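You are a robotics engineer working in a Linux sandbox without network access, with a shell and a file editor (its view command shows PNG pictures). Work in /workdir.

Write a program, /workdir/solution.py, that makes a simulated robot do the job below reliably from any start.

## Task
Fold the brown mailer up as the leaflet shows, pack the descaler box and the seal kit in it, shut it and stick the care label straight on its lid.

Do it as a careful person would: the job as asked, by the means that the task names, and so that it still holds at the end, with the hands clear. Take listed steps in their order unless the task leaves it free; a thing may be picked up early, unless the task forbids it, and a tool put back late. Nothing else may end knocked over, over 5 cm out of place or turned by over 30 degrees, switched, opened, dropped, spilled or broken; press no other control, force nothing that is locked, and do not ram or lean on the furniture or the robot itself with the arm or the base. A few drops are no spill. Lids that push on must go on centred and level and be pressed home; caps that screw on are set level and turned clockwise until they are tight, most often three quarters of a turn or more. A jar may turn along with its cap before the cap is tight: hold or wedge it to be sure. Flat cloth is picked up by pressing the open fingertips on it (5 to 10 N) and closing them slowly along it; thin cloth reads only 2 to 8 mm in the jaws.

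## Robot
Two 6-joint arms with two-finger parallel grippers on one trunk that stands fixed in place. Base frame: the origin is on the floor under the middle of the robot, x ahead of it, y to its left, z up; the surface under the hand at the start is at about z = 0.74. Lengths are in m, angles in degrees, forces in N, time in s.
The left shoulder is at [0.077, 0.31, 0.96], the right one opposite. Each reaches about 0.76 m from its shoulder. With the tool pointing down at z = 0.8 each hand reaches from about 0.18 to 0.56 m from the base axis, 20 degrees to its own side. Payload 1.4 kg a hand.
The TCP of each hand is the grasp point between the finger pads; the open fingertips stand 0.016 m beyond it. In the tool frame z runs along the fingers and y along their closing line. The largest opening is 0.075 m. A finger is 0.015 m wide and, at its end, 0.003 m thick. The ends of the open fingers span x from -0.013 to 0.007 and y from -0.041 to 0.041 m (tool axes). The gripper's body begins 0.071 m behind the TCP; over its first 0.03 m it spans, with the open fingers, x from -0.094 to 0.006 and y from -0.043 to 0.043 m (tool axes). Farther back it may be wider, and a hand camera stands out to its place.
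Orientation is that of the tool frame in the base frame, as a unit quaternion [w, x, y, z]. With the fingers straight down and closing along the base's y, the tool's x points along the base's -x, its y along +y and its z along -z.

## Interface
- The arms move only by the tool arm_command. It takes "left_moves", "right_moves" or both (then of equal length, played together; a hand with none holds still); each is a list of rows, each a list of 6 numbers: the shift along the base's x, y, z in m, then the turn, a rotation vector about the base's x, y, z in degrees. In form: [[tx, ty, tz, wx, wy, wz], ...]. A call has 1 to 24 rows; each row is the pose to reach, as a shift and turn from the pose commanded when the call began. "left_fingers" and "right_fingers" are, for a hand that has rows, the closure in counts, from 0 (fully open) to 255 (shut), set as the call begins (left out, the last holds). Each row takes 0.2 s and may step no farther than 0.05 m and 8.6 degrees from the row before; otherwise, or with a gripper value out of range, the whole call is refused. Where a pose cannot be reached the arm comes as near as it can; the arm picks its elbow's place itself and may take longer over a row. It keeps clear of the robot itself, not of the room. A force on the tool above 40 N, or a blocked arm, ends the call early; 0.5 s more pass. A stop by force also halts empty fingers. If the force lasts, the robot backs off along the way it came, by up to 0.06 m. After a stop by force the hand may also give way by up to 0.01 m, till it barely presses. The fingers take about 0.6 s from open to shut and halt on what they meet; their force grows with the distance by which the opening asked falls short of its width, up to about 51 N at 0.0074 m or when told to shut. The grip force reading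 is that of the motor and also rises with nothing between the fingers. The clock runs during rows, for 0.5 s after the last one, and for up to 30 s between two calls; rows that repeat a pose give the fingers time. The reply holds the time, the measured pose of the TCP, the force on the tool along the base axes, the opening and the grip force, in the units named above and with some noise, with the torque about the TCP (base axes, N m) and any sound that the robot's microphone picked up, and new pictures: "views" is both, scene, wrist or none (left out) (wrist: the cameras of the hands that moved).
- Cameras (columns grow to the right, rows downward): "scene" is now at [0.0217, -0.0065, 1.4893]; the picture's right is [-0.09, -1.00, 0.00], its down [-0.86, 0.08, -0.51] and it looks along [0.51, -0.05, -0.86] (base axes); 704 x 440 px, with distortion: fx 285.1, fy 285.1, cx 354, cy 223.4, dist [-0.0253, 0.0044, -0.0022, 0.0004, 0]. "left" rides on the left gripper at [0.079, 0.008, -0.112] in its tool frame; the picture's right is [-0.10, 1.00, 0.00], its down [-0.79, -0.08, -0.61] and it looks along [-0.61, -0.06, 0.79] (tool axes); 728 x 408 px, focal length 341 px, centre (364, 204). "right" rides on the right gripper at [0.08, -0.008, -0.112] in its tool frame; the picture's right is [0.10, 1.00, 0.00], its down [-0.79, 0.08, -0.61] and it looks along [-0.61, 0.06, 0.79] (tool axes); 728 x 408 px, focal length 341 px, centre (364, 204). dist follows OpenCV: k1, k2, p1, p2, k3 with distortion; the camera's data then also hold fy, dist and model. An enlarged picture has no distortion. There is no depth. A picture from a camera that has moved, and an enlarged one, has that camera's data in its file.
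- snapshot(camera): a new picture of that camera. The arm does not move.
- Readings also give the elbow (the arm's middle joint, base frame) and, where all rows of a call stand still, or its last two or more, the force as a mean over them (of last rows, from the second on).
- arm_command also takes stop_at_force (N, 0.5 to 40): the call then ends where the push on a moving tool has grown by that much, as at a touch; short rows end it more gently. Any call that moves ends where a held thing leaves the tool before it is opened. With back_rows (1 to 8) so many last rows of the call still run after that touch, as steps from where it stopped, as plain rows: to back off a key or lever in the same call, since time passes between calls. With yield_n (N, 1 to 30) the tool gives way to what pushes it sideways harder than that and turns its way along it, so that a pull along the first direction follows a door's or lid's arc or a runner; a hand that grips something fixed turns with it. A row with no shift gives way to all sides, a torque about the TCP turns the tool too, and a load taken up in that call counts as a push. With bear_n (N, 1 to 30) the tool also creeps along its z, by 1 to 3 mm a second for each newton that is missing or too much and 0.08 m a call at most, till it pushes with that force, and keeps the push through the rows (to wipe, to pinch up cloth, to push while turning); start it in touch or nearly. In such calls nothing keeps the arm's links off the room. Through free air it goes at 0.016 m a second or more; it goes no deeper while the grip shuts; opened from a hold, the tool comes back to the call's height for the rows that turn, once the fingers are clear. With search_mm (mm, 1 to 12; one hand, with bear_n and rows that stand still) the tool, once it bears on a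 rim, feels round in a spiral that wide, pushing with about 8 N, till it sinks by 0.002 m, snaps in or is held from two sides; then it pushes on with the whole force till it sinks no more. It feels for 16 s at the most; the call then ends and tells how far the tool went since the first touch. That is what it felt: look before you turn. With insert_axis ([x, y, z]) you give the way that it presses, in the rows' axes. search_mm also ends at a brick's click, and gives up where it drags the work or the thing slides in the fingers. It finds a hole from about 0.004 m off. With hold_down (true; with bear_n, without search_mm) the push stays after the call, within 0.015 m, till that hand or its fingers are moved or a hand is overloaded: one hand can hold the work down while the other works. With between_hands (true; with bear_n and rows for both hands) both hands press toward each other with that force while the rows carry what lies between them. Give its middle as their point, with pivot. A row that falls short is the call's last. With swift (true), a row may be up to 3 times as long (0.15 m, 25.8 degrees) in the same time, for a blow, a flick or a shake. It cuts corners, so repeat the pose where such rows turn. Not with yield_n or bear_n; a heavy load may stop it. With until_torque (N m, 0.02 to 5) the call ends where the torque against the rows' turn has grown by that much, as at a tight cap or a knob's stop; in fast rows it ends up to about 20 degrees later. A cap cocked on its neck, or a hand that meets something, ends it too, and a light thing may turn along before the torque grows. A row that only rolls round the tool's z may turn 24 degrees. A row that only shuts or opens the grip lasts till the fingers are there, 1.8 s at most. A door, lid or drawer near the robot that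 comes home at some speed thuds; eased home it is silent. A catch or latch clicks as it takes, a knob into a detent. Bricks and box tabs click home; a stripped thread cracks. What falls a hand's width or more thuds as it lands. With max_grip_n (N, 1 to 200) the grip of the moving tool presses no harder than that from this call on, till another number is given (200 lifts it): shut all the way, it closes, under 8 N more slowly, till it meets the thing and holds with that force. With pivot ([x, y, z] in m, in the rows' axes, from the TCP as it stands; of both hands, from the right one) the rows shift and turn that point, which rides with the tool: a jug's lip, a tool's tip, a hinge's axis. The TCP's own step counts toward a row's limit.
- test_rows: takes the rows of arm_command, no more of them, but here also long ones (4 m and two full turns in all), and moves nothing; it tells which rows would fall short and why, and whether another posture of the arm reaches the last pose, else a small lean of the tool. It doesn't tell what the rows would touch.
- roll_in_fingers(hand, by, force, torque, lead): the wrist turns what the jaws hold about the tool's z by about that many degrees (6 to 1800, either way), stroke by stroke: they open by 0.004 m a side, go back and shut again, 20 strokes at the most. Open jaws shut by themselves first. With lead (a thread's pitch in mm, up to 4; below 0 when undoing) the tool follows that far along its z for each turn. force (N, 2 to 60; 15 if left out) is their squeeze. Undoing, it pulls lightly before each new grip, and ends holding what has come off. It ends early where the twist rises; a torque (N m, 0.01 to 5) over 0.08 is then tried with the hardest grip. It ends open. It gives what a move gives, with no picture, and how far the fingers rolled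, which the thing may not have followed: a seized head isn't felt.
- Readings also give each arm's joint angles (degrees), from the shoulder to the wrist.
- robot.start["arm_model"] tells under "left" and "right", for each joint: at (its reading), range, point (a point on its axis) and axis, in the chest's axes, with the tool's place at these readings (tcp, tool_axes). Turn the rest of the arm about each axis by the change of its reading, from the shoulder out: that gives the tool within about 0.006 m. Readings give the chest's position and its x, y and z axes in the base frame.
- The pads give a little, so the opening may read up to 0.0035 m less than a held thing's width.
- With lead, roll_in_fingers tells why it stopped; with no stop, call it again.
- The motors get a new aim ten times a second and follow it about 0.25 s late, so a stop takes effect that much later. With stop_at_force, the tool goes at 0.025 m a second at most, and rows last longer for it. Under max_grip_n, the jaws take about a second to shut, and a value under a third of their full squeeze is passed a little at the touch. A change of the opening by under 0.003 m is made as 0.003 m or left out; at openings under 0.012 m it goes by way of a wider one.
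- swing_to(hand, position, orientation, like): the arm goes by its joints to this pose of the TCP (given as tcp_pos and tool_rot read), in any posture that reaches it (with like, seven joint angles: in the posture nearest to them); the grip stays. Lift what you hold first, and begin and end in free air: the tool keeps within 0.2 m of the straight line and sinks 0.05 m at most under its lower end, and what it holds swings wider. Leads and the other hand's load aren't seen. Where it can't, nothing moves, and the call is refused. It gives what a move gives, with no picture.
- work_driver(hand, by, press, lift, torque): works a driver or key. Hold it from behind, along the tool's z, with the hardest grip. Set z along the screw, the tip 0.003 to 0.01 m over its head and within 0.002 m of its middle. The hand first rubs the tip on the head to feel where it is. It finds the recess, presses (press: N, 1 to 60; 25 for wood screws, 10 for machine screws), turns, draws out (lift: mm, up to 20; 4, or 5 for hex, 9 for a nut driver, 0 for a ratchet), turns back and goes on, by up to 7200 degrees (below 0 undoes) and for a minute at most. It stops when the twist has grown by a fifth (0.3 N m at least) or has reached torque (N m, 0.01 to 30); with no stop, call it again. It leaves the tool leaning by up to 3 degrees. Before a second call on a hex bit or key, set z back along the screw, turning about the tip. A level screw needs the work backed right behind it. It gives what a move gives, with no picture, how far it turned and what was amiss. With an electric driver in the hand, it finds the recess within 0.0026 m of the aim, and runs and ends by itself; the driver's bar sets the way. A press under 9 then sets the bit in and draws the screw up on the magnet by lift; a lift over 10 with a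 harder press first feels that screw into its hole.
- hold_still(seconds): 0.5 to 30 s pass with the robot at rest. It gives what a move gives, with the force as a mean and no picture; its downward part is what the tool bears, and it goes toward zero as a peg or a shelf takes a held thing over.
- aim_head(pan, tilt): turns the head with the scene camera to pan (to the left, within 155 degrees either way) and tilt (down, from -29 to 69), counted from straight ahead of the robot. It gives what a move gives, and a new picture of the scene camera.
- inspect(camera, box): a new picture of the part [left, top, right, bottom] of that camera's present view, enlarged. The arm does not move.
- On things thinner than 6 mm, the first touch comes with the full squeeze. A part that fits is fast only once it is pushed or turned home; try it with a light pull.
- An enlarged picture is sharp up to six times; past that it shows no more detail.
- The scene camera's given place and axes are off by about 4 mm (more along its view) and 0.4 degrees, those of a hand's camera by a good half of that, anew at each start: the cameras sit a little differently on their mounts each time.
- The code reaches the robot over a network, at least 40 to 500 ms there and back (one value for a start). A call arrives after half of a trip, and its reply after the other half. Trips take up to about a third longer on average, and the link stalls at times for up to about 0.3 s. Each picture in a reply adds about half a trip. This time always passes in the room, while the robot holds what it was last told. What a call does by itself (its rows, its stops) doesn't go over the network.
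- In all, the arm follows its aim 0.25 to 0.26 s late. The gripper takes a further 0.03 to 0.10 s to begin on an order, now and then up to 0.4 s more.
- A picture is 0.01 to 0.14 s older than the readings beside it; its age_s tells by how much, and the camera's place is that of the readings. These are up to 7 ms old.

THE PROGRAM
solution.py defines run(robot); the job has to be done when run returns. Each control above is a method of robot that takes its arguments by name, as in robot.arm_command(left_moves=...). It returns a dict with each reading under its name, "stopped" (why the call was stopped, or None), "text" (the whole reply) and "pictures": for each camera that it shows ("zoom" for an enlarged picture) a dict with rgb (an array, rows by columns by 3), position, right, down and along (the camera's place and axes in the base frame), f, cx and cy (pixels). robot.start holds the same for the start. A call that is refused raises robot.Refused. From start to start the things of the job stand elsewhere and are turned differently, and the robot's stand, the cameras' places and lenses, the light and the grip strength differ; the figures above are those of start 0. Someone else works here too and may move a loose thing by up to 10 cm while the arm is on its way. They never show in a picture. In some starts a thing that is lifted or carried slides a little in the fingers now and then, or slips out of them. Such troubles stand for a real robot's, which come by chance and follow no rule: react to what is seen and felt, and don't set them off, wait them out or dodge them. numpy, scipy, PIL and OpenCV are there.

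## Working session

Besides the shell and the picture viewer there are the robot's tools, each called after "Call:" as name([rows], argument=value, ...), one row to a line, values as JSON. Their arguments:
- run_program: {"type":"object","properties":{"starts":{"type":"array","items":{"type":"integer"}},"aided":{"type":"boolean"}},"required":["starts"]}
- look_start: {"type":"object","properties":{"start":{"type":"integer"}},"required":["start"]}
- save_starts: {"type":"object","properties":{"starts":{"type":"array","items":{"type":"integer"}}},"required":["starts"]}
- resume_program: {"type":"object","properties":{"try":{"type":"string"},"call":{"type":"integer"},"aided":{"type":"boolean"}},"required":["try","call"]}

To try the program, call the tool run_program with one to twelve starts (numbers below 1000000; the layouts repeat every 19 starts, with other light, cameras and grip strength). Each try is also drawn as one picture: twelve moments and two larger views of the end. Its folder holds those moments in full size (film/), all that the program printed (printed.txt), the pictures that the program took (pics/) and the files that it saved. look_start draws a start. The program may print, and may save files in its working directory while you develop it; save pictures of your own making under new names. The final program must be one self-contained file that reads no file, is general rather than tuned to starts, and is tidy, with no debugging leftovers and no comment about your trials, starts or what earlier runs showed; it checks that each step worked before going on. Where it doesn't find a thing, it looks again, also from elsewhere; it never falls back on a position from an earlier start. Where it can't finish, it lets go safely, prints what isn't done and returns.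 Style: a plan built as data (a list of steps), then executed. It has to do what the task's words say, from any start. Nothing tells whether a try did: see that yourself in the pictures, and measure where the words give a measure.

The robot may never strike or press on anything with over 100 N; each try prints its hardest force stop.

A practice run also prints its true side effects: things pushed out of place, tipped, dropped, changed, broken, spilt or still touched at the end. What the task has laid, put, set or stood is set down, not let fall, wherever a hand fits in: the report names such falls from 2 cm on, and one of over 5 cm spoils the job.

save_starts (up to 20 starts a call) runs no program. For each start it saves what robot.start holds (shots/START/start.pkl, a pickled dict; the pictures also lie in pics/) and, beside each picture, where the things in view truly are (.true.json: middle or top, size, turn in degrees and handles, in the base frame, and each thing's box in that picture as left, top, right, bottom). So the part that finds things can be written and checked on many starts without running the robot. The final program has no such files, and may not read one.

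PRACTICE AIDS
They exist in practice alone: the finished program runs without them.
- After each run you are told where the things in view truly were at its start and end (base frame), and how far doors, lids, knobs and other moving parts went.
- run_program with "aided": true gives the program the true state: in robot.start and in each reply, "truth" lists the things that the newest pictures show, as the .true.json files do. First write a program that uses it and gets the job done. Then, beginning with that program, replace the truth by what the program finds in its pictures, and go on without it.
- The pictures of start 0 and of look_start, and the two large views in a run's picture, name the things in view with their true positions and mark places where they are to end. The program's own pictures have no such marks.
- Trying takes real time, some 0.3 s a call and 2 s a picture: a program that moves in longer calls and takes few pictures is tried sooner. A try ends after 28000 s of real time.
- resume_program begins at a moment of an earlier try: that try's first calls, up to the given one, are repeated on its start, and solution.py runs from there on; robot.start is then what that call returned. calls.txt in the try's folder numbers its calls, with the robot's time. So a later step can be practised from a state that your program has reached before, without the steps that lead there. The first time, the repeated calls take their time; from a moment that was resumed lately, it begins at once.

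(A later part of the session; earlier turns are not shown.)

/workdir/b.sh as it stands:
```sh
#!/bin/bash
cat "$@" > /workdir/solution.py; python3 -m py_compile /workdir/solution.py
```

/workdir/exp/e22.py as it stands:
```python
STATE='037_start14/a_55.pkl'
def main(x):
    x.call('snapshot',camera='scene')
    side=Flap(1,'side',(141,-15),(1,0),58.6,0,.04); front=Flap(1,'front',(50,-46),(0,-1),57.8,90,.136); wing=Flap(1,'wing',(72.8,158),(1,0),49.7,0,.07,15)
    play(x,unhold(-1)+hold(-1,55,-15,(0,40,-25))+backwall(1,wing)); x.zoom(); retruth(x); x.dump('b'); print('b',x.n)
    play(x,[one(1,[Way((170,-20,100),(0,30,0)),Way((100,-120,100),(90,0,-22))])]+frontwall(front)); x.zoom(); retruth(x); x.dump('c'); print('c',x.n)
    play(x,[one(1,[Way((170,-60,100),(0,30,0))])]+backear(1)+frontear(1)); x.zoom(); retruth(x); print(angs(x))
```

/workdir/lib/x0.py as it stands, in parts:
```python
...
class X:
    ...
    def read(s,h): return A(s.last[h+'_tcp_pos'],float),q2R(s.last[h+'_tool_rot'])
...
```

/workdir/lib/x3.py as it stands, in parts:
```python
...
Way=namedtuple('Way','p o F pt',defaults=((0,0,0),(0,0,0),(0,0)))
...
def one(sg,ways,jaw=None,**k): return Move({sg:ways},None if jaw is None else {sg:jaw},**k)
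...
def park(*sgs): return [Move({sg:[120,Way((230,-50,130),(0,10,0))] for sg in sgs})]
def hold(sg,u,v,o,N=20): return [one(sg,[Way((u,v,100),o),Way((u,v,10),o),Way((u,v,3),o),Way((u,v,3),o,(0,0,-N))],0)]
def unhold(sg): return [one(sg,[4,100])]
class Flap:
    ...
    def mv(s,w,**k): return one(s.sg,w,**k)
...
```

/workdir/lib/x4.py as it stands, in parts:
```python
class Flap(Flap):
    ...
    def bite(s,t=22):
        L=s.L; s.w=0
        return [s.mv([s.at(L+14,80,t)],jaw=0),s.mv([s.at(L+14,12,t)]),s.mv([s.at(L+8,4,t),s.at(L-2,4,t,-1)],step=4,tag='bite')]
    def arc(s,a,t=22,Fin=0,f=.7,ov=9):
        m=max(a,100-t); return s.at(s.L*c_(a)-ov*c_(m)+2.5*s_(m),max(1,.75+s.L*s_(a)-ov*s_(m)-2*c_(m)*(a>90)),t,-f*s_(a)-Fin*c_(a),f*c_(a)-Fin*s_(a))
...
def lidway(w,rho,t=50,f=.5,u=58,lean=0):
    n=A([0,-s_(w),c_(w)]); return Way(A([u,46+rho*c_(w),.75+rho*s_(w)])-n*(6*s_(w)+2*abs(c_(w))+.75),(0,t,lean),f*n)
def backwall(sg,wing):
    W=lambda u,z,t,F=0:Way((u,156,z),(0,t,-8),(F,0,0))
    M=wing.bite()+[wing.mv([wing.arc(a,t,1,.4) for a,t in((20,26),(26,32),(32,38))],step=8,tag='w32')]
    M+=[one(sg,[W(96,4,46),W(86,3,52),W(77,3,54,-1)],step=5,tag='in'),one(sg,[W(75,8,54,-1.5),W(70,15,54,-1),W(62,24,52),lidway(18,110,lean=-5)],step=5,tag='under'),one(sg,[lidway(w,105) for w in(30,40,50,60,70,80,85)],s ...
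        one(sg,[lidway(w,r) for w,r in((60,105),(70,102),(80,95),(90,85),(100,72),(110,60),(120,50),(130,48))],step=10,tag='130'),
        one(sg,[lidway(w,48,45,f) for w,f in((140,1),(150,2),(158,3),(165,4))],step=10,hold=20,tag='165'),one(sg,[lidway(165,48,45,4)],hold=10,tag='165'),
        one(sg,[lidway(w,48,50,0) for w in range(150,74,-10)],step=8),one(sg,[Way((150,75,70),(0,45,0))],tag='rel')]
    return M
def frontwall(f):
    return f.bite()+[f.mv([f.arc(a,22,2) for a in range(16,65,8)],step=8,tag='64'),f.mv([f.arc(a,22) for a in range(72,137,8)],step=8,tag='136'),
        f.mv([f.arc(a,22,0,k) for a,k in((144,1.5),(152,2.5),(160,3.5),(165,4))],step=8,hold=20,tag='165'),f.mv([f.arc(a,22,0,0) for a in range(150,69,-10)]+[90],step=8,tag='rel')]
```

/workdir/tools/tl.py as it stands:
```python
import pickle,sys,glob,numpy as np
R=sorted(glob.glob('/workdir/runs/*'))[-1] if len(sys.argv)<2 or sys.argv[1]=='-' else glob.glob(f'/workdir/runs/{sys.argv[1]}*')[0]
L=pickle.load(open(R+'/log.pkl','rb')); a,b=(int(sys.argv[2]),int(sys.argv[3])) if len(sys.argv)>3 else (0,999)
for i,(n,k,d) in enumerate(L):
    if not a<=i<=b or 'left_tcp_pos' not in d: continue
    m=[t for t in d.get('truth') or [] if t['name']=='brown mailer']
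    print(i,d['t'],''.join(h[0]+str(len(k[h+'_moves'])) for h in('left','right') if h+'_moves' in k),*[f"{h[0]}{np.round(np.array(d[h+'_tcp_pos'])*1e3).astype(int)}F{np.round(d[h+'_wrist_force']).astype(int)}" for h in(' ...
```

View /workdir/scratch/a.png

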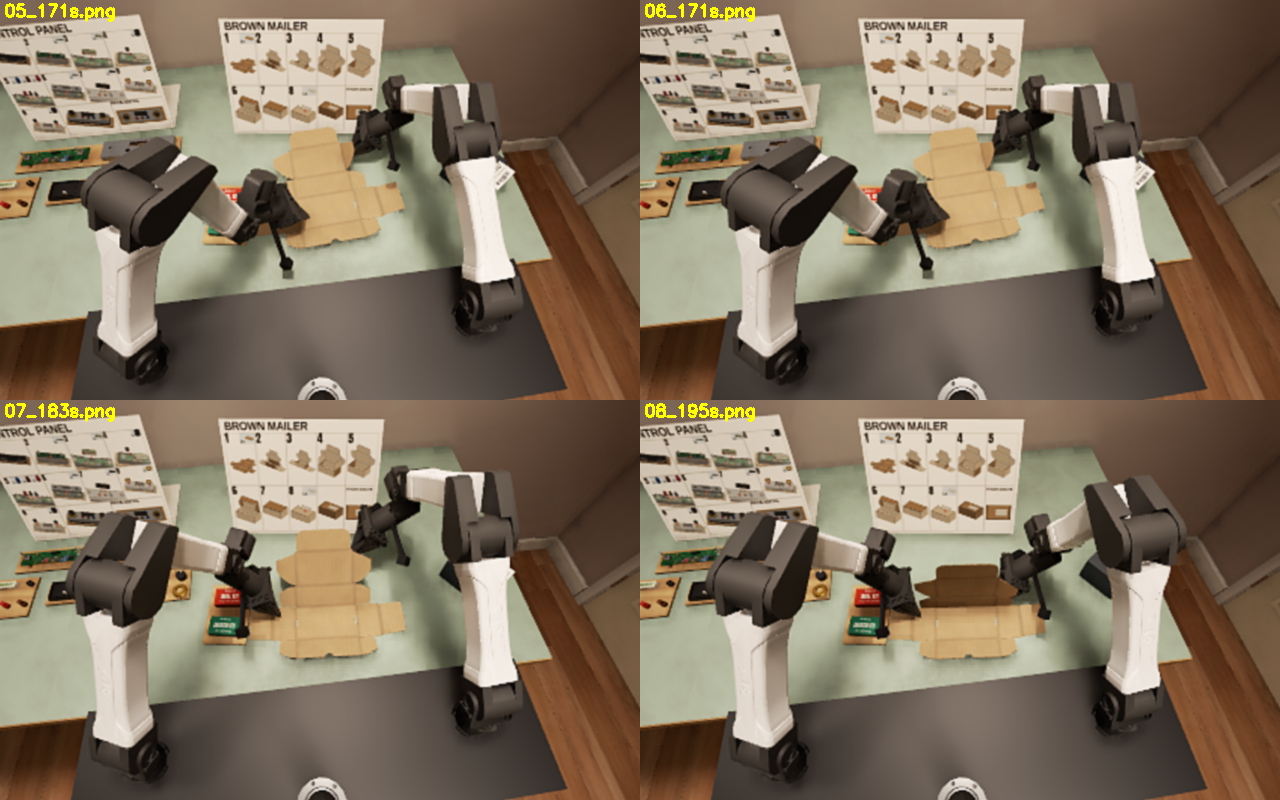

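```bash
cd /workdir
python3 - <<'E'
s=open('lib/x4.py').read()
a=s.index("def backwall"); b=s.index("def frontwall")
s=s[:a]+'''def backwall(sg,wing):
    W=lambda u,z,t,F=0:Way((u,156,z),(0,t,-18),(F,0,0))
    up=lambda w,f=.4:lidway(w,np.interp(w,[20,70,90,120],[110,105,85,50]),np.interp(w,[10,40,130,150],[54,50,50,45]),f,np.interp(w,[45,80],[79,58]),np.interp(w,[20,60],[-18,0]))
    M=wing.bite()+[wing.mv([wing.arc(a,t,1,.4) for a,t in((20,26),(26,32),(32,38))],step=8,tag='w32')]
    M+=[one(sg,[W(98,5,46),W(88,4,52),W(81,4,54)],step=5,tag='in'),one(sg,[up(w) for w in(5,10,15,20,30,40)],step=8,tag='40'),one(sg,[up(w) for w in(50,60,70,80,85)],step=12,tag='85'),
        one(sg,[lidway(w,105,f=0,u=62) for w in range(75,14,-10)],step=12,tag='15')]+unhold(-sg)+hold(-sg,126,0,(0,30,0))
    M+=[one(sg,[lidway(w,105,f=.2,u=62) for w in range(25,76,10)]+[up(w) for w in range(80,131,10)],step=12,tag='130'),
        one(sg,[up(w,f) for w,f in((140,1),(150,2),(158,3),(165,4))],step=10,hold=20,tag='165'),one(sg,[up(165,4)],hold=10,tag='165'),
        one(sg,[lidway(w,48,50,0) for w in range(150,74,-10)],step=8),one(sg,[Way((150,75,70),(0,45,0))],tag='rel')]
    return M
'''+s[b:]
open('lib/x4.py','w').write(s)
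E
./b.sh lib/x[0-4].py exp/e22.py
```

```text
(no output)
```

Call:
resume_program(try="037_start14", call=55, aided=true)

```text
start 14: the program ran to its end; ended at 268 s after 40 calls; force stops 0; side effects: cs box left side is still touched; picture: runs/040_start14/film.png
truly, at the start (base frame, m): brown mailer middle [0.319, -0.082, 0.741], turned -91.0 degrees; descaler box middle [0.352, 0.183, 0.757], turned -109.0 degrees; brown mailer inside top [0.323, -0.082, 0.742], turned -91.0 degrees; seal kit middle [0.433, 0.159, 0.757], turned -104.0 degrees; care label middle [0.389, -0.513, 0.815], turned -55.0 degrees; brown mailer right inner wall middle [0.316, -0.253, 0.741], turned to -0.0 degrees (shut 90.0, open 0.0); brown mailer right wall top middle [0.316, -0.223, 0.741], turned to -0.0 degrees (shut 90.0, open 0.0); brown mailer right outer wall middle [0.317, -0.192, 0.741], turned to -0.0 degrees (shut 90.0, open 0.0); brown mailer right front ear middle [0.244, -0.178, 0.741], turned to -0.0 degrees (shut 90.0, open 0.0); brown mailer right back ear middle [0.39, -0.181, 0.741], turned to 0.0 degrees (shut 90.0, open 0.0); trim ring middle [0.481, 0.39, 0.758], turned -90.0 degrees; trim ring middle [0.481, 0.32, 0.758], turned -90.0 degrees; brown mailer right lid wing middle [0.467, -0.178, 0.741], turned to 0.0 degrees (shut 90.0, open 0.0); brown mailer front wall middle [0.245, -0.08, 0.741], turned to 0.0 degrees (shut 90.0, open 0.0); brown mailer back wall middle [0.394, -0.083, 0.741], turned to -0.0 degrees (shut 90.0, open 0.0); panel dial middle [0.529, 0.39, 0.756], turned -90.0 degrees
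truly, at the end (base frame, m): brown mailer middle [0.383, -0.072, 0.741], turned -88.0 degrees; descaler box middle [0.36, 0.195, 0.757], turned -100.0 degrees; brown mailer inside top [0.387, -0.072, 0.742], turned -88.0 degrees; seal kit middle [0.442, 0.183, 0.757], turned -96.0 degrees; care label middle [0.389, -0.513, 0.815], turned -55.0 degrees; brown mailer left wall top middle [0.377, 0.069, 0.741], turned to 1.3 degrees (shut 90.0, open 0.0); brown mailer left outer wall middle [0.379, 0.038, 0.741], turned to -0.1 degrees (shut 90.0, open 0.0); brown mailer left inner wall middle [0.376, 0.1, 0.742], turned to 0.1 degrees (shut 90.0, open 0.0); brown mailer left front ear middle [0.326, 0.024, 0.768], turned to -11.0 degrees (shut 90.0, open 0.0); brown mailer right front ear middle [0.356, -0.149, 0.77], turned to 96.3 degrees (shut 90.0, open 0.0); brown mailer left back ear middle [0.452, 0.029, 0.743], turned to 1.3 degrees (shut 90.0, open 0.0); brown mailer right outer wall middle [0.387, -0.182, 0.741], turned to -0.0 degrees (shut 90.0, open 0.0); brown mailer right wall top middle [0.388, -0.213, 0.741], turned to 2.1 degrees (shut 90.0, open 0.0); brown mailer right inner wall middle [0.389, -0.243, 0.746], turned to 7.5 degrees (shut 90.0, open 0.0); brown mailer front wall middle [0.333, -0.074, 0.769], turned to 83.4 degrees (shut 90.0, open 0.0); care set board middle [0.401, 0.19, 0.744], turned -98.0 degrees
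truly, parts that move: brown mailer right inner wall turns from 90 (shut) to 0 (open) degrees: -0 at the start, -0 to 9.8 on the way, 7.5 at the end; brown mailer right wall top turns from 90 (shut) to 0 (open) degrees: -0 at the start, -0 to 4.4 on the way, 2.1 at the end; brown mailer right outer wall turns from 90 (shut) to 0 (open) degrees: -0 at the start, -0 to 0.3 on the way, -0 at the end; brown mailer right front ear turns from 90 (shut) to 0 (open) degrees: -0 at the start, -27.9 to 168.6 on the way, 96.3 at the end; brown mailer right back ear turns from 90 (shut) to 0 (open) degrees: 0 at the start, -0.2 to 0.1 on the way, -0.2 at the end; brown mailer right lid wing turns from 90 (shut) to 0 (open) degrees: 0 at the start, 0 to 55.2 on the way, 34.1 at the end; brown mailer front wall turns from 90 (shut) to 0 (open) degrees: 0 at the start, 0 to 153.7 on the way, 83.4 at the end; brown mailer back wall turns from 90 (shut) to 0 (open) degrees: -0 at the start, -0 to 22.8 on the way, 3.2 at the end
#61 bite r[120 155   4]e[-1 -3  0] front=18 wingR=14 topR=4 inR=10
#62 w32 r[114 156  17]e[ 1 -2 -2] front=18 wingR=30 topR=4 inR=10
#63 in r[ 87 157   5]e[6 1 1] front=18 wingR=37 topR=4 inR=10 @[0 2 1] 1 t0
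#64 40 r[ 85 133  60]e[ 6  0 -5] front=18 back=23 lid=5 wingR=55 topR=4 inR=10 @[0 2 1] 2 t0
#65 85 r[58 59 88]e[ 0 -1 -1] front=18 back=3 lid=5 wingR=34 topR=4 inR=10 @[0 2 1] 2 t0
#66 15 r[ 62 149  23]e[ 0  1 -1] front=18 back=3 wingR=34 topR=4 inR=10 @[0 2 1] 2 t0
#69 130 r[57 16 41]e[-1 -3 -2] front=18 back=4 wingR=34 topR=4 inR=10 @[0 2 1] 2 t0
#70 165 r[ 64 -11   5]e[  6 -10 -13] front=18 back=4 wingR=34 topR=4 inR=10 @[0 2 1] 2 t0
#71 165 r[ 64 -11   5]e[  6 -10 -13] front=18 back=4 wingR=34 topR=4 inR=10 @[0 2 1] 2 t0
#73 rel r[151  75  70]e[1 0 0] front=18 back=4 wingR=34 topR=4 inR=10 @[0 2 1] 2 t0
b 74
#78 bite r[ 48 -99   6]e[-2  3  2] front=18 back=4 wingR=34 topR=4 inR=10
#79 64 r[ 48 -79  40]e[-2 -7 -4] front=50 back=4 wingR=34 topR=4 inR=10 beL=2 outL=3 @[0 2 5] 0 t3
#80 136 r[ 51 -16  36]e[ 1 -4  0] front=130 back=4 wingR=34 topR=4 inR=10
#81 165 r[51 -5 21]e[ 1 -5  5] front=154 back=4 feR=-28 wingR=34 topR=4 inR=10 feL=-28
#82 rel r[ 50 -66  91]e[0 0 1] front=88 back=4 feR=-11 wingR=34 topR=4 inR=10 feL=-11
c 83
#86 be90 r[79 10 11]e[-2 -2  1] front=88 back=4 feR=-11 wingR=34 topR=4 inR=10 feL=-11
#87 be140 r[57 20  7]e[1 1 1] front=88 back=3 feR=-11 wingR=34 topR=3 inR=10 feL=-11
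#88 be166 r[47 35  7]e[0 4 2] front=88 back=3 feR=-11 wingR=34 topR=2 inR=10 feL=-11
#89 rel r[131  -1  81]e[ 1 -1  1] front=88 back=3 feR=-11 wingR=34 topR=2 inR=7 feL=-11
#91 fe40 r[111 -31   8]e[ 1 -4 -1] front=89 back=3 feR=30 wingR=34 topR=2 inR=7 feL=-11
#92 fe150 r[ 48 -21   8]e[-2  1  3] front=85 back=3 feR=150 wingR=34 topR=2 inR=7 feL=-11
#93 fe170 r[ 43 -33   7]e[-1  0  2] front=84 back=3 feR=169 wingR=34 topR=2 inR=7 feL=-11
#94 rel r[100 -16  81]e[ 0 -1  1] front=83 back=3 feR=96 wingR=34 topR=2 inR=8 feL=-11
front=83 feR=96 topR=2 inR=8 feL=-11
end call 95 real 49
```

```bash
cd /workdir
python3 - <<'E'
s=open('lib/x4.py').read()
s=s.replace("W(88,4,52),W(81,4,54)]","W(88,4,52,-1),W(77,4,54,-1.5)]")
s=s.replace("up=lambda w,f=.4:lidway(","up=lambda w,f=.4:(lambda y:y._replace(F=y.F+[np.interp(w,[30,70],[-1.5,0]),0,0]))(lidway(").replace("np.interp(w,[45,80],[79,58]),np.interp(w,[20,60],[-18,0]))","np.interp(w,[10,45,80],[75,70,58]),np.interp(w,[20,60],[-18,0])))")
open('lib/x4.py','w').write(s)
s=open('lib/x3.py').read(); s=s.replace("def hold(sg,u,v,o,N=20)","def hold(sg,u,v,o,N=24)"); open('lib/x3.py','w').write(s)
s=open('exp/e22.py').read(); s=s.replace("hold(-1,55,-15","hold(-1,35,-12"); open('exp/e22.py','w').write(s)
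E
./b.sh lib/x[0-4].py exp/e22.py
```

```text
(no output)
```

Call:
resume_program(try="037_start14", call=55, aided=true)

```text
start 14: the program ran to its end; ended at 269 s after 40 calls; force stops 0; side effects: cs box left side is still touched; picture: runs/041_start14/film.png
truly, at the start (base frame, m): brown mailer middle [0.319, -0.082, 0.741], turned -91.0 degrees; descaler box middle [0.352, 0.183, 0.757], turned -109.0 degrees; brown mailer inside top [0.323, -0.082, 0.742], turned -91.0 degrees; seal kit middle [0.433, 0.159, 0.757], turned -104.0 degrees; care label middle [0.389, -0.513, 0.815], turned -55.0 degrees; brown mailer right inner wall middle [0.316, -0.253, 0.741], turned to -0.0 degrees (shut 90.0, open 0.0); brown mailer right wall top middle [0.316, -0.223, 0.741], turned to -0.0 degrees (shut 90.0, open 0.0); brown mailer right outer wall middle [0.317, -0.192, 0.741], turned to -0.0 degrees (shut 90.0, open 0.0); brown mailer right front ear middle [0.244, -0.178, 0.741], turned to -0.0 degrees (shut 90.0, open 0.0); brown mailer right back ear middle [0.39, -0.181, 0.741], turned to 0.0 degrees (shut 90.0, open 0.0); trim ring middle [0.481, 0.39, 0.758], turned -90.0 degrees; trim ring middle [0.481, 0.32, 0.758], turned -90.0 degrees; brown mailer right lid wing middle [0.467, -0.178, 0.741], turned to 0.0 degrees (shut 90.0, open 0.0); brown mailer front wall middle [0.245, -0.08, 0.741], turned to 0.0 degrees (shut 90.0, open 0.0); brown mailer back wall middle [0.394, -0.083, 0.741], turned to -0.0 degrees (shut 90.0, open 0.0); panel dial middle [0.529, 0.39, 0.756], turned -90.0 degrees
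truly, at the end (base frame, m): brown mailer middle [0.381, -0.072, 0.741], turned -89.0 degrees; descaler box middle [0.36, 0.195, 0.757], turned -100.0 degrees; brown mailer inside top [0.385, -0.072, 0.742], turned -89.0 degrees; seal kit middle [0.442, 0.183, 0.757], turned -96.0 degrees; brown mailer left wall top middle [0.378, 0.07, 0.741], turned to 1.6 degrees (shut 90.0, open 0.0); brown mailer left outer wall middle [0.379, 0.038, 0.741], turned to -0.1 degrees (shut 90.0, open 0.0); brown mailer left inner wall middle [0.377, 0.1, 0.742], turned to 0.1 degrees (shut 90.0, open 0.0); brown mailer left front ear middle [0.325, 0.025, 0.767], turned to -11.5 degrees (shut 90.0, open 0.0); brown mailer left back ear middle [0.438, 0.027, 0.765], turned to -8.4 degrees (shut 90.0, open 0.0); brown mailer right front ear middle [0.352, -0.148, 0.771], turned to 98.5 degrees (shut 90.0, open 0.0); brown mailer right back ear middle [0.422, -0.156, 0.773], turned to 71.0 degrees (shut 90.0, open 0.0); brown mailer right outer wall middle [0.383, -0.182, 0.741], turned to 0.0 degrees (shut 90.0, open 0.0); brown mailer right wall top middle [0.384, -0.213, 0.741], turned to 2.1 degrees (shut 90.0, open 0.0); brown mailer right lid wing middle [0.46, -0.162, 0.84], turned to 26.9 degrees (shut 90.0, open 0.0); brown mailer right inner wall middle [0.385, -0.243, 0.746], turned to 6.9 degrees (shut 90.0, open 0.0); brown mailer left lid wing middle [0.465, 0.024, 0.836], turned to 0.1 degrees (shut 90.0, open 0.0)
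truly, parts that move: brown mailer right inner wall turns from 90 (shut) to 0 (open) degrees: -0 at the start, -0 to 10 on the way, 6.9 at the end; brown mailer right wall top turns from 90 (shut) to 0 (open) degrees: -0 at the start, -0 to 4.3 on the way, 2.1 at the end; brown mailer right outer wall turns from 90 (shut) to 0 (open) degrees: -0 at the start, -0 to 0.5 on the way, 0 at the end; brown mailer right front ear turns from 90 (shut) to 0 (open) degrees: -0 at the start, -28.4 to 172 on the way, 98.5 at the end; brown mailer right back ear turns from 90 (shut) to 0 (open) degrees: 0 at the start, -28.4 to 125 on the way, 71 at the end; brown mailer right lid wing turns from 90 (shut) to 0 (open) degrees: 0 at the start, 0 to 53.4 on the way, 26.9 at the end; brown mailer front wall turns from 90 (shut) to 0 (open) degrees: 0 at the start, 0 to 153.9 on the way, 81.9 at the end; brown mailer back wall turns from 90 (shut) to 0 (open) degrees: -0 at the start, -0 to 153.4 on the way, 67.1 at the end
#61 bite r[120 156   5]e[-1 -2  1] front=18 wingR=14 topR=4 inR=10
#62 w32 r[113 156  18]e[ 0 -2 -1] front=18 wingR=29 topR=4 inR=10
#63 in r[ 75 153   4]e[-2 -3  0] front=18 wingR=50 topR=4 inR=10
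#64 40 r[ 76 131  61]e[ 5 -1 -5] front=18 back=32 lid=5 wingR=53 topR=4 inR=10
#65 85 r[63 66 87]e[ 5  5 -3] front=18 back=81 lid=6 wingR=27 topR=4 inR=10
#66 15 r[ 63 150  22]e[ 1  1 -1] front=18 back=35 wingR=28 topR=4 inR=10
#69 130 r[57 19 49]e[-1  0  6] front=18 back=129 wingR=27 topR=4 inR=10 topL=2
#70 165 r[57  3 29]e[-1  4 11] front=18 back=152 beR=-25 wingR=27 topR=4 inR=10 beL=-25 topL=2
#71 165 r[57  2 28]e[-1  3 10] front=18 back=153 beR=-28 wingR=27 topR=4 inR=10 beL=-28 topL=2
#73 rel r[152  74  70]e[ 2 -1  0] front=18 back=90 beR=-12 wingR=27 topR=4 inR=10 beL=-12 topL=2
b 74
#78 bite r[ 48 -99   6]e[-2  3  2] front=18 back=90 beR=-12 wingR=27 topR=4 inR=10 beL=-12 topL=2
#79 64 r[ 48 -79  40]e[-2 -7 -4] front=53 back=90 beR=-12 wingR=27 topR=4 inR=10 beL=-12 outL=2 topL=2 @[0 0 4] 0 t2
#80 136 r[ 50 -17  36]e[ 0 -5 -1] front=131 back=90 beR=-12 wingR=27 topR=4 inR=10 beL=-12 topL=2
#81 165 r[50 -6 21]e[ 0 -7  6] front=154 back=90 feR=-28 beR=-12 wingR=27 topR=4 inR=10 feL=-28 beL=-12 topL=2
#82 rel r[ 50 -66  91]e[0 0 1] front=88 back=90 feR=-12 beR=-12 wingR=27 topR=4 inR=10 feL=-12 beL=-12 topL=2
c 83
#86 be90 r[81 11 10]e[ 0 -1  0] front=88 feR=-12 beR=93 wingR=27 topR=4 inR=10 feL=-12 beL=-12 topL=2
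#87 be140 r[58 18  7]e[ 1 -1  1] front=88 back=69 feR=-12 beR=110 wingR=27 topR=3 inR=10 feL=-12 beL=-12 topL=2
#88 be166 r[47 30  7]e[ 0 -1  2] front=88 back=52 feR=-12 beR=125 wingR=27 inR=10 feL=-12 beL=-6 topL=2
#89 rel r[132  -1  82]e[ 2 -1  2] front=88 back=52 feR=-12 beR=71 wingR=27 topR=2 inR=7 feL=-12 beL=-8 topL=2
#91 fe40 r[110 -32   9]e[ 0 -4  0] front=89 back=52 feR=28 beR=71 wingR=27 topR=2 inR=7 feL=-12 beL=-8 topL=2
#92 fe150 r[ 49 -20   7]e[-2  2  2] front=85 back=66 feR=150 beR=71 wingR=27 topR=2 inR=7 feL=-12 beL=-8 topL=2
#93 fe170 r[ 43 -34   7]e[-1 -1  2] front=82 back=67 feR=172 beR=89 wingR=27 topR=2 inR=7 feL=-12 beL=-8 topL=2
#94 rel r[101 -16  81]e[ 1 -1  1] front=82 back=67 feR=98 beR=71 wingR=27 topR=2 inR=7 feL=-12 beL=-8 topL=2
feR=98 beR=71 wingR=27 topR=2 inR=7 feL=-12 beL=-8 topL=2
end call 95 real 96
```

```bash
cd /workdir && ls lib exp tools scratch && cat lib/x0.py lib/x1.py
```

```text
exp:
e1.py
e10.py
e11.py
e12.py
e13.py
e14.py
e15.py
e16.py
e17.py
e18.py
e19.py
e2.py
e20.py
e21.py
e22.py
e3.py
e4.py
e5.py
e6.py
e7.py
e8.py
e9.py

lib:
x0.py
x1.py
x2.py
x3.py
x4.py

scratch:
a.png
b.png
calib.pkl
ear.py
ear2.py
f_0_left.png
f_0_right.png
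f_10_left.png
f_10_right.png
f_11_left.png
f_11_right.png
f_12_left.png
f_12_right.png
f_13_left.png
f_13_right.png
f_14_left.png
f_14_right.png
f_15_left.png
f_15_right.png
f_16_left.png
f_16_right.png
f_17_left.png
f_17_right.png
f_18_left.png
f_18_right.png
f_1_left.png
f_1_right.png
f_2_left.png
f_2_right.png
f_3_left.png
f_3_right.png
f_4_left.png
f_4_right.png
f_5_left.png
f_5_right.png
f_6_left.png
f_6_right.png
f_7_left.png
f_7_right.png
f_8_left.png
f_8_right.png
f_9_left.png
f_9_right.png
gd.pkl
gs.pkl
lay.py
m0.png
m1.png
reach.py
t.py

tools:
calib_fit.py
calib_study.py
geo.py
gfit.py
gfit2.py
gfit3.py
ll.py
montage.py
tl.py
util.py
import numpy as np, pickle, json, time, cv2
from scipy.spatial.transform import Rotation as Rot
np.set_printoptions(precision=4,suppress=True,linewidth=200)
def q2R(q): return Rot.from_quat([q[1],q[2],q[3],q[0]]).as_matrix()
def R2q(R):
    x,y,z,w=Rot.from_matrix(R).as_quat(); return [float(w),float(x),float(y),float(z)]
def rv(v): return Rot.from_rotvec(np.radians(v)).as_matrix()
def rvec(R): return np.degrees(Rot.from_matrix(R).as_rotvec())
def Rx(a): return rv([a,0,0])
def Ry(a): return rv([0,a,0])
def Rz(a): return rv([0,0,a])
DOWN=np.diag([-1.,1,-1])
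A=np.array
class X:
    def __init__(s,robot):
        s.r=robot; s.last=robot.start; s.log=[('start',{},s.strip(robot.start))]; s.n=0
        s.cmd={h:s.read(h) for h in('left','right')}
        s.truth={}; s.upd(robot.start)
    def strip(s,r):
        d={k:v for k,v in r.items() if k!='pictures'}
        d['pictures']={c:{k:v for k,v in p.items() if k!='rgb'} for c,p in r.get('pictures',{}).items()}
        return d
    def upd(s,r):
        for t in r.get('truth') or []: s.truth[t['name']]=t
    def call(s,name,**k):
        r=getattr(s.r,name)(**k); s.n+=1
        if 'left_tcp_pos' in r: s.last=r
        s.upd(r); d=s.strip(r); d['cmd']={h:(s.cmd[h][0].copy(),s.cmd[h][1].copy()) for h in s.cmd}
        s.log.append((name,k,d)); return r
    def save(s): pickle.dump(s.log,open('log.pkl','wb'))
    def read(s,h): return A(s.last[h+'_tcp_pos'],float),q2R(s.last[h+'_tool_rot'])
    def path(s,h,wps,step=0.03,deg=6):
        p,R=s.cmd[h]; out=[]
        for (p1,R1) in wps:
            p1=A(p1,float); w=rvec(R1@R.T)
            n=int(max(1,np.ceil(np.linalg.norm(p1-p)/step-1e-6),np.ceil(np.linalg.norm(w)/deg-1e-6)))
            out+=[(p+(p1-p)*k/n,rv(w*k/n)@R) for k in range(1,n+1)]; p,R=p1,R1
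        return out
    def go(s,left=None,right=None,lf=None,rf=None,step=0.03,deg=6,views=None,hold=0,**kw):
        P={h:s.path(h,w,step,deg) for h,w in(('left',left),('right',right)) if w is not None}
        for h,f in(('left',lf),('right',rf)):
            if f is not None and h not in P: P[h]=[s.cmd[h]]
        n=max(len(v) for v in P.values())+hold
        for h in P: P[h]+=[P[h][-1]]*(n-len(P[h]))
        for i in range(0,n,24):
            k=dict(kw)
            for h in P:
                p0,R0=s.cmd[h]
                k[h+'_moves']=[[float(x) for x in list(p-p0)+list(rvec(R@R0.T))] for p,R in P[h][i:i+24]]
                s.cmd[h]=P[h][i:i+24][-1]
            if lf is not None:k['left_fingers']=int(lf)
            if rf is not None:k['right_fingers']=int(rf)
            if views and i+24>=n:k['views']=views
            r=s.call('arm_command',**k)
            extra=[l for l in r['text'].split('\n') if not l.split(':')[0] in KNOWN]
            extra=[e for e in extra if not e.startswith('stop')]
            if r['stopped'] or extra: print('  !!',s.n,(r['stopped'] or '')[:90],[e[:170] for e in extra])
            if (r['stopped'] and not kw) or any('reach' in e or 'meet' in e for e in extra): raise RuntimeError('short')
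            if r['stopped']:
                for h in P: s.cmd[h]=s.read(h)
                break
        return r
    def show(s,h,tag=''):
        p,R=s.read(h); pc,Rc=s.cmd[h]; r=s.last
        print(f'#{s.n} t={r["t"]} {tag} {h[0]} p',p,'err',np.round((p-pc)*1e3,1),np.round(rvec(R@Rc.T),1),'F',r[h+'_wrist_force'],'w',r[h+'_grip_width'],'q',r[h+'_joint angles'])
KNOWN={'t','chest position','chest axes','head pan, tilt'}|{h+k for h in('left','right') for k in('_tcp_pos','_tool_rot','_wrist_force','_torque','_grip_width','_grasp_force','_joint angles','_elbow','_mean force'," joints allow a turn about the tool's z of")}
def proj(c,P):
    d=np.atleast_2d(P)-c['position']; z=d@c['along']; x=d@c['right']/z; y=d@c['down']/z
    if 'dist' in c:
        k1,k2,p1,p2,k3=c['dist']; r2=x*x+y*y; g=1+k1*r2+k2*r2*r2+k3*r2**3
        x,y=x*g+2*p1*x*y+p2*(r2+2*x*x),y*g+p1*(r2+2*y*y)+2*p2*x*y
    return np.stack([c['cx']+c['f']*x,c['cy']+c.get('fy',c['f'])*y],-1)
def boxof(c,P,m=5):
    u=proj(c,P); H,W=c['rgb'].shape[:2]
    return [int(max(0,u[:,0].min()-m)),int(max(0,u[:,1].min()-m)),int(min(W,u[:,0].max()+m)),int(min(H,u[:,1].max()+m))]
def mirror(P): return [(-a,b) for a,b in P]
EAR=[(78.4,47.8),(115.5,47.8),(119.8,52),(119.8,86.8),(95,101.4),(78.4,102.4)]
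WING=[(72.8,106),(80,106.9),(89,110),(97.5,115.5),(106,123),(114,132.5),(122.5,144),(122.5,171.5),(72.8,189)]
TUCK=[(68.7,194),(68.7,225),(67,233.5),(62.3,240.6),(55,245.3),(46.7,247)]
NOTCH=[(10.3,-103.8),(9,-98.7),(5.2,-95),(0,-93.6),(-5.2,-95),(-9,-98.7),(-10.3,-103.8)]
# name: parent, pivot, axis, polygon
PAN={'base':(None,(0,0),(1,0),[(-80.6,-46),(80.6,-46),(80.6,46),(-80.6,46)]),
 'front':('base',(0,-46),(-1,0),[(-78.4,-46),(78.4,-46),(78.4,-103.8)]+NOTCH+[(-78.4,-103.8)]),
 'back':('base',(0,46),(1,0),[(-78.4,46),(78.4,46),(78.4,103.8),(-78.4,103.8)]),
 'lid':('back',(0,103.8),(1,0),[(-72.8,103.8),(72.8,103.8),(72.8,194),(-72.8,194)]),
 'tuck':('lid',(0,194),(1,0),TUCK+mirror(TUCK)[::-1])}
for sd,sg in(('R',1),('L',-1)):
    m=lambda P:[(sg*a,b) for a,b in P]
    PAN['fe'+sd]=('front',(sg*78.4,0),(0,-sg),m([(a,-b) for a,b in EAR]))
    PAN['be'+sd]=('back',(sg*78.4,0),(0,-sg),m(EAR))
    PAN['wing'+sd]=('lid',(sg*72.8,0),(0,-sg),m(WING))
    PAN['out'+sd]=('base',(sg*80.6,0),(0,-sg),m([(80.6,-46.8),(138.7,-46.8),(138.7,46.8),(80.6,46.8)]))
    PAN['top'+sd]=('out'+sd,(sg*138.7,0),(0,-sg),m([(138.7,-43.7),(143.7,-43.5),(143.7,43.5),(138.7,43.7)]))
    PAN['in'+sd]=('top'+sd,(sg*143.7,0),(0,-sg),m([(143.7,-43.5),(199.6,-41),(199.6,41),(143.7,43.5)]))
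TNAME={'front':'front wall','back':'back wall','lid':'lid','tuck':'tuck flap'}
for sd,w in(('R','right'),('L','left')):
    TNAME.update({'fe'+sd:w+' front ear','be'+sd:w+' back ear','wing'+sd:w+' lid wing','out'+sd:w+' outer wall','top'+sd:w+' wall top','in'+sd:w+' inner wall'})
def frames(ang):
    F={}
    for n,(par,pv,ax,_) in PAN.items():
        if par is None: F[n]=(np.eye(3),np.zeros(3)); continue
        R=rv(A([ax[0],ax[1],0.])*ang.get(n,0)); p=A([pv[0],pv[1],0])*1e-3; Rp,tp=F[par]
        F[n]=(Rp@R,Rp@(p-R@p)+tp)
    return F
def polys(ang):
    F=frames(ang); return {n:A([(a,b,0) for a,b in PAN[n][3]])*1e-3@F[n][0].T+F[n][1] for n in PAN}
def flat_outline():
    H=NOTCH[3::-1]+[(78.4,-103.8)]+[(a,-b) for a,b in EAR[:0:-1]]+[(115.5,-46.8),(138.7,-46.8),(138.7,-43.7),(199.6,-41),(199.6,41),(138.7,43.7),(138.7,46.8),(115.5,46.8)]+EAR[1:]+WING[1:]+[(72.8,194)]+TUCK
    return A([(a,b,0.7) for a,b in H+mirror(H)[:0:-1]])*1e-3
class Kin:
    def __init__(s,m,chest):
        ix=[0,1,3,4,5,6]; s.ix=ix
        s.q0=A(m['at'])[ix]; s.pt=A(m['point'])[ix]+chest; ax=A(m['axis'],float)[ix]; s.ax=ax/np.linalg.norm(ax,axis=1)[:,None]
        s.lim=A(m['range'])[ix]; s.tcp=A(m['tcp'])+chest; U,_,V=np.linalg.svd(A(m['tool_axes']).T); s.R0=U@V
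    def fk(s,q,full=False):
        R=np.eye(3); t=np.zeros(3); P=[]; W=[]
        Rs=Rot.from_rotvec(s.ax*np.radians(q-s.q0)[:,None]).as_matrix()
        for i in range(6):
            P.append(R@s.pt[i]+t); W.append(R@s.ax[i])
            t=t+R@(s.pt[i]-Rs[i]@s.pt[i]); R=R@Rs[i]
        p=R@s.tcp+t
        return (p,R@s.R0,A(P),A(W)) if full else (p,R@s.R0)
    def jac(s,q):
        p,R,P,W=s.fk(q,True); return np.vstack([np.cross(W,p-P).T,W.T])
    def ik(s,p,R,q=None,n=60):
        q=s.q0.copy() if q is None else A(q,float)
        for _ in range(n):
            p1,R1,P,W=s.fk(q,True); e=np.r_[p-p1,0.2*np.radians(rvec(R@R1.T))]
            if np.linalg.norm(e)<1e-5: break
            J=np.vstack([np.cross(W,p1-P).T,0.2*W.T]); d=np.degrees(J.T@np.linalg.solve(J@J.T+1e-4*np.eye(6),e))
            q=np.clip(q+d*min(1,20/np.abs(d).max()),s.lim[:,0],s.lim[:,1])
        return q,np.linalg.norm(e)
```

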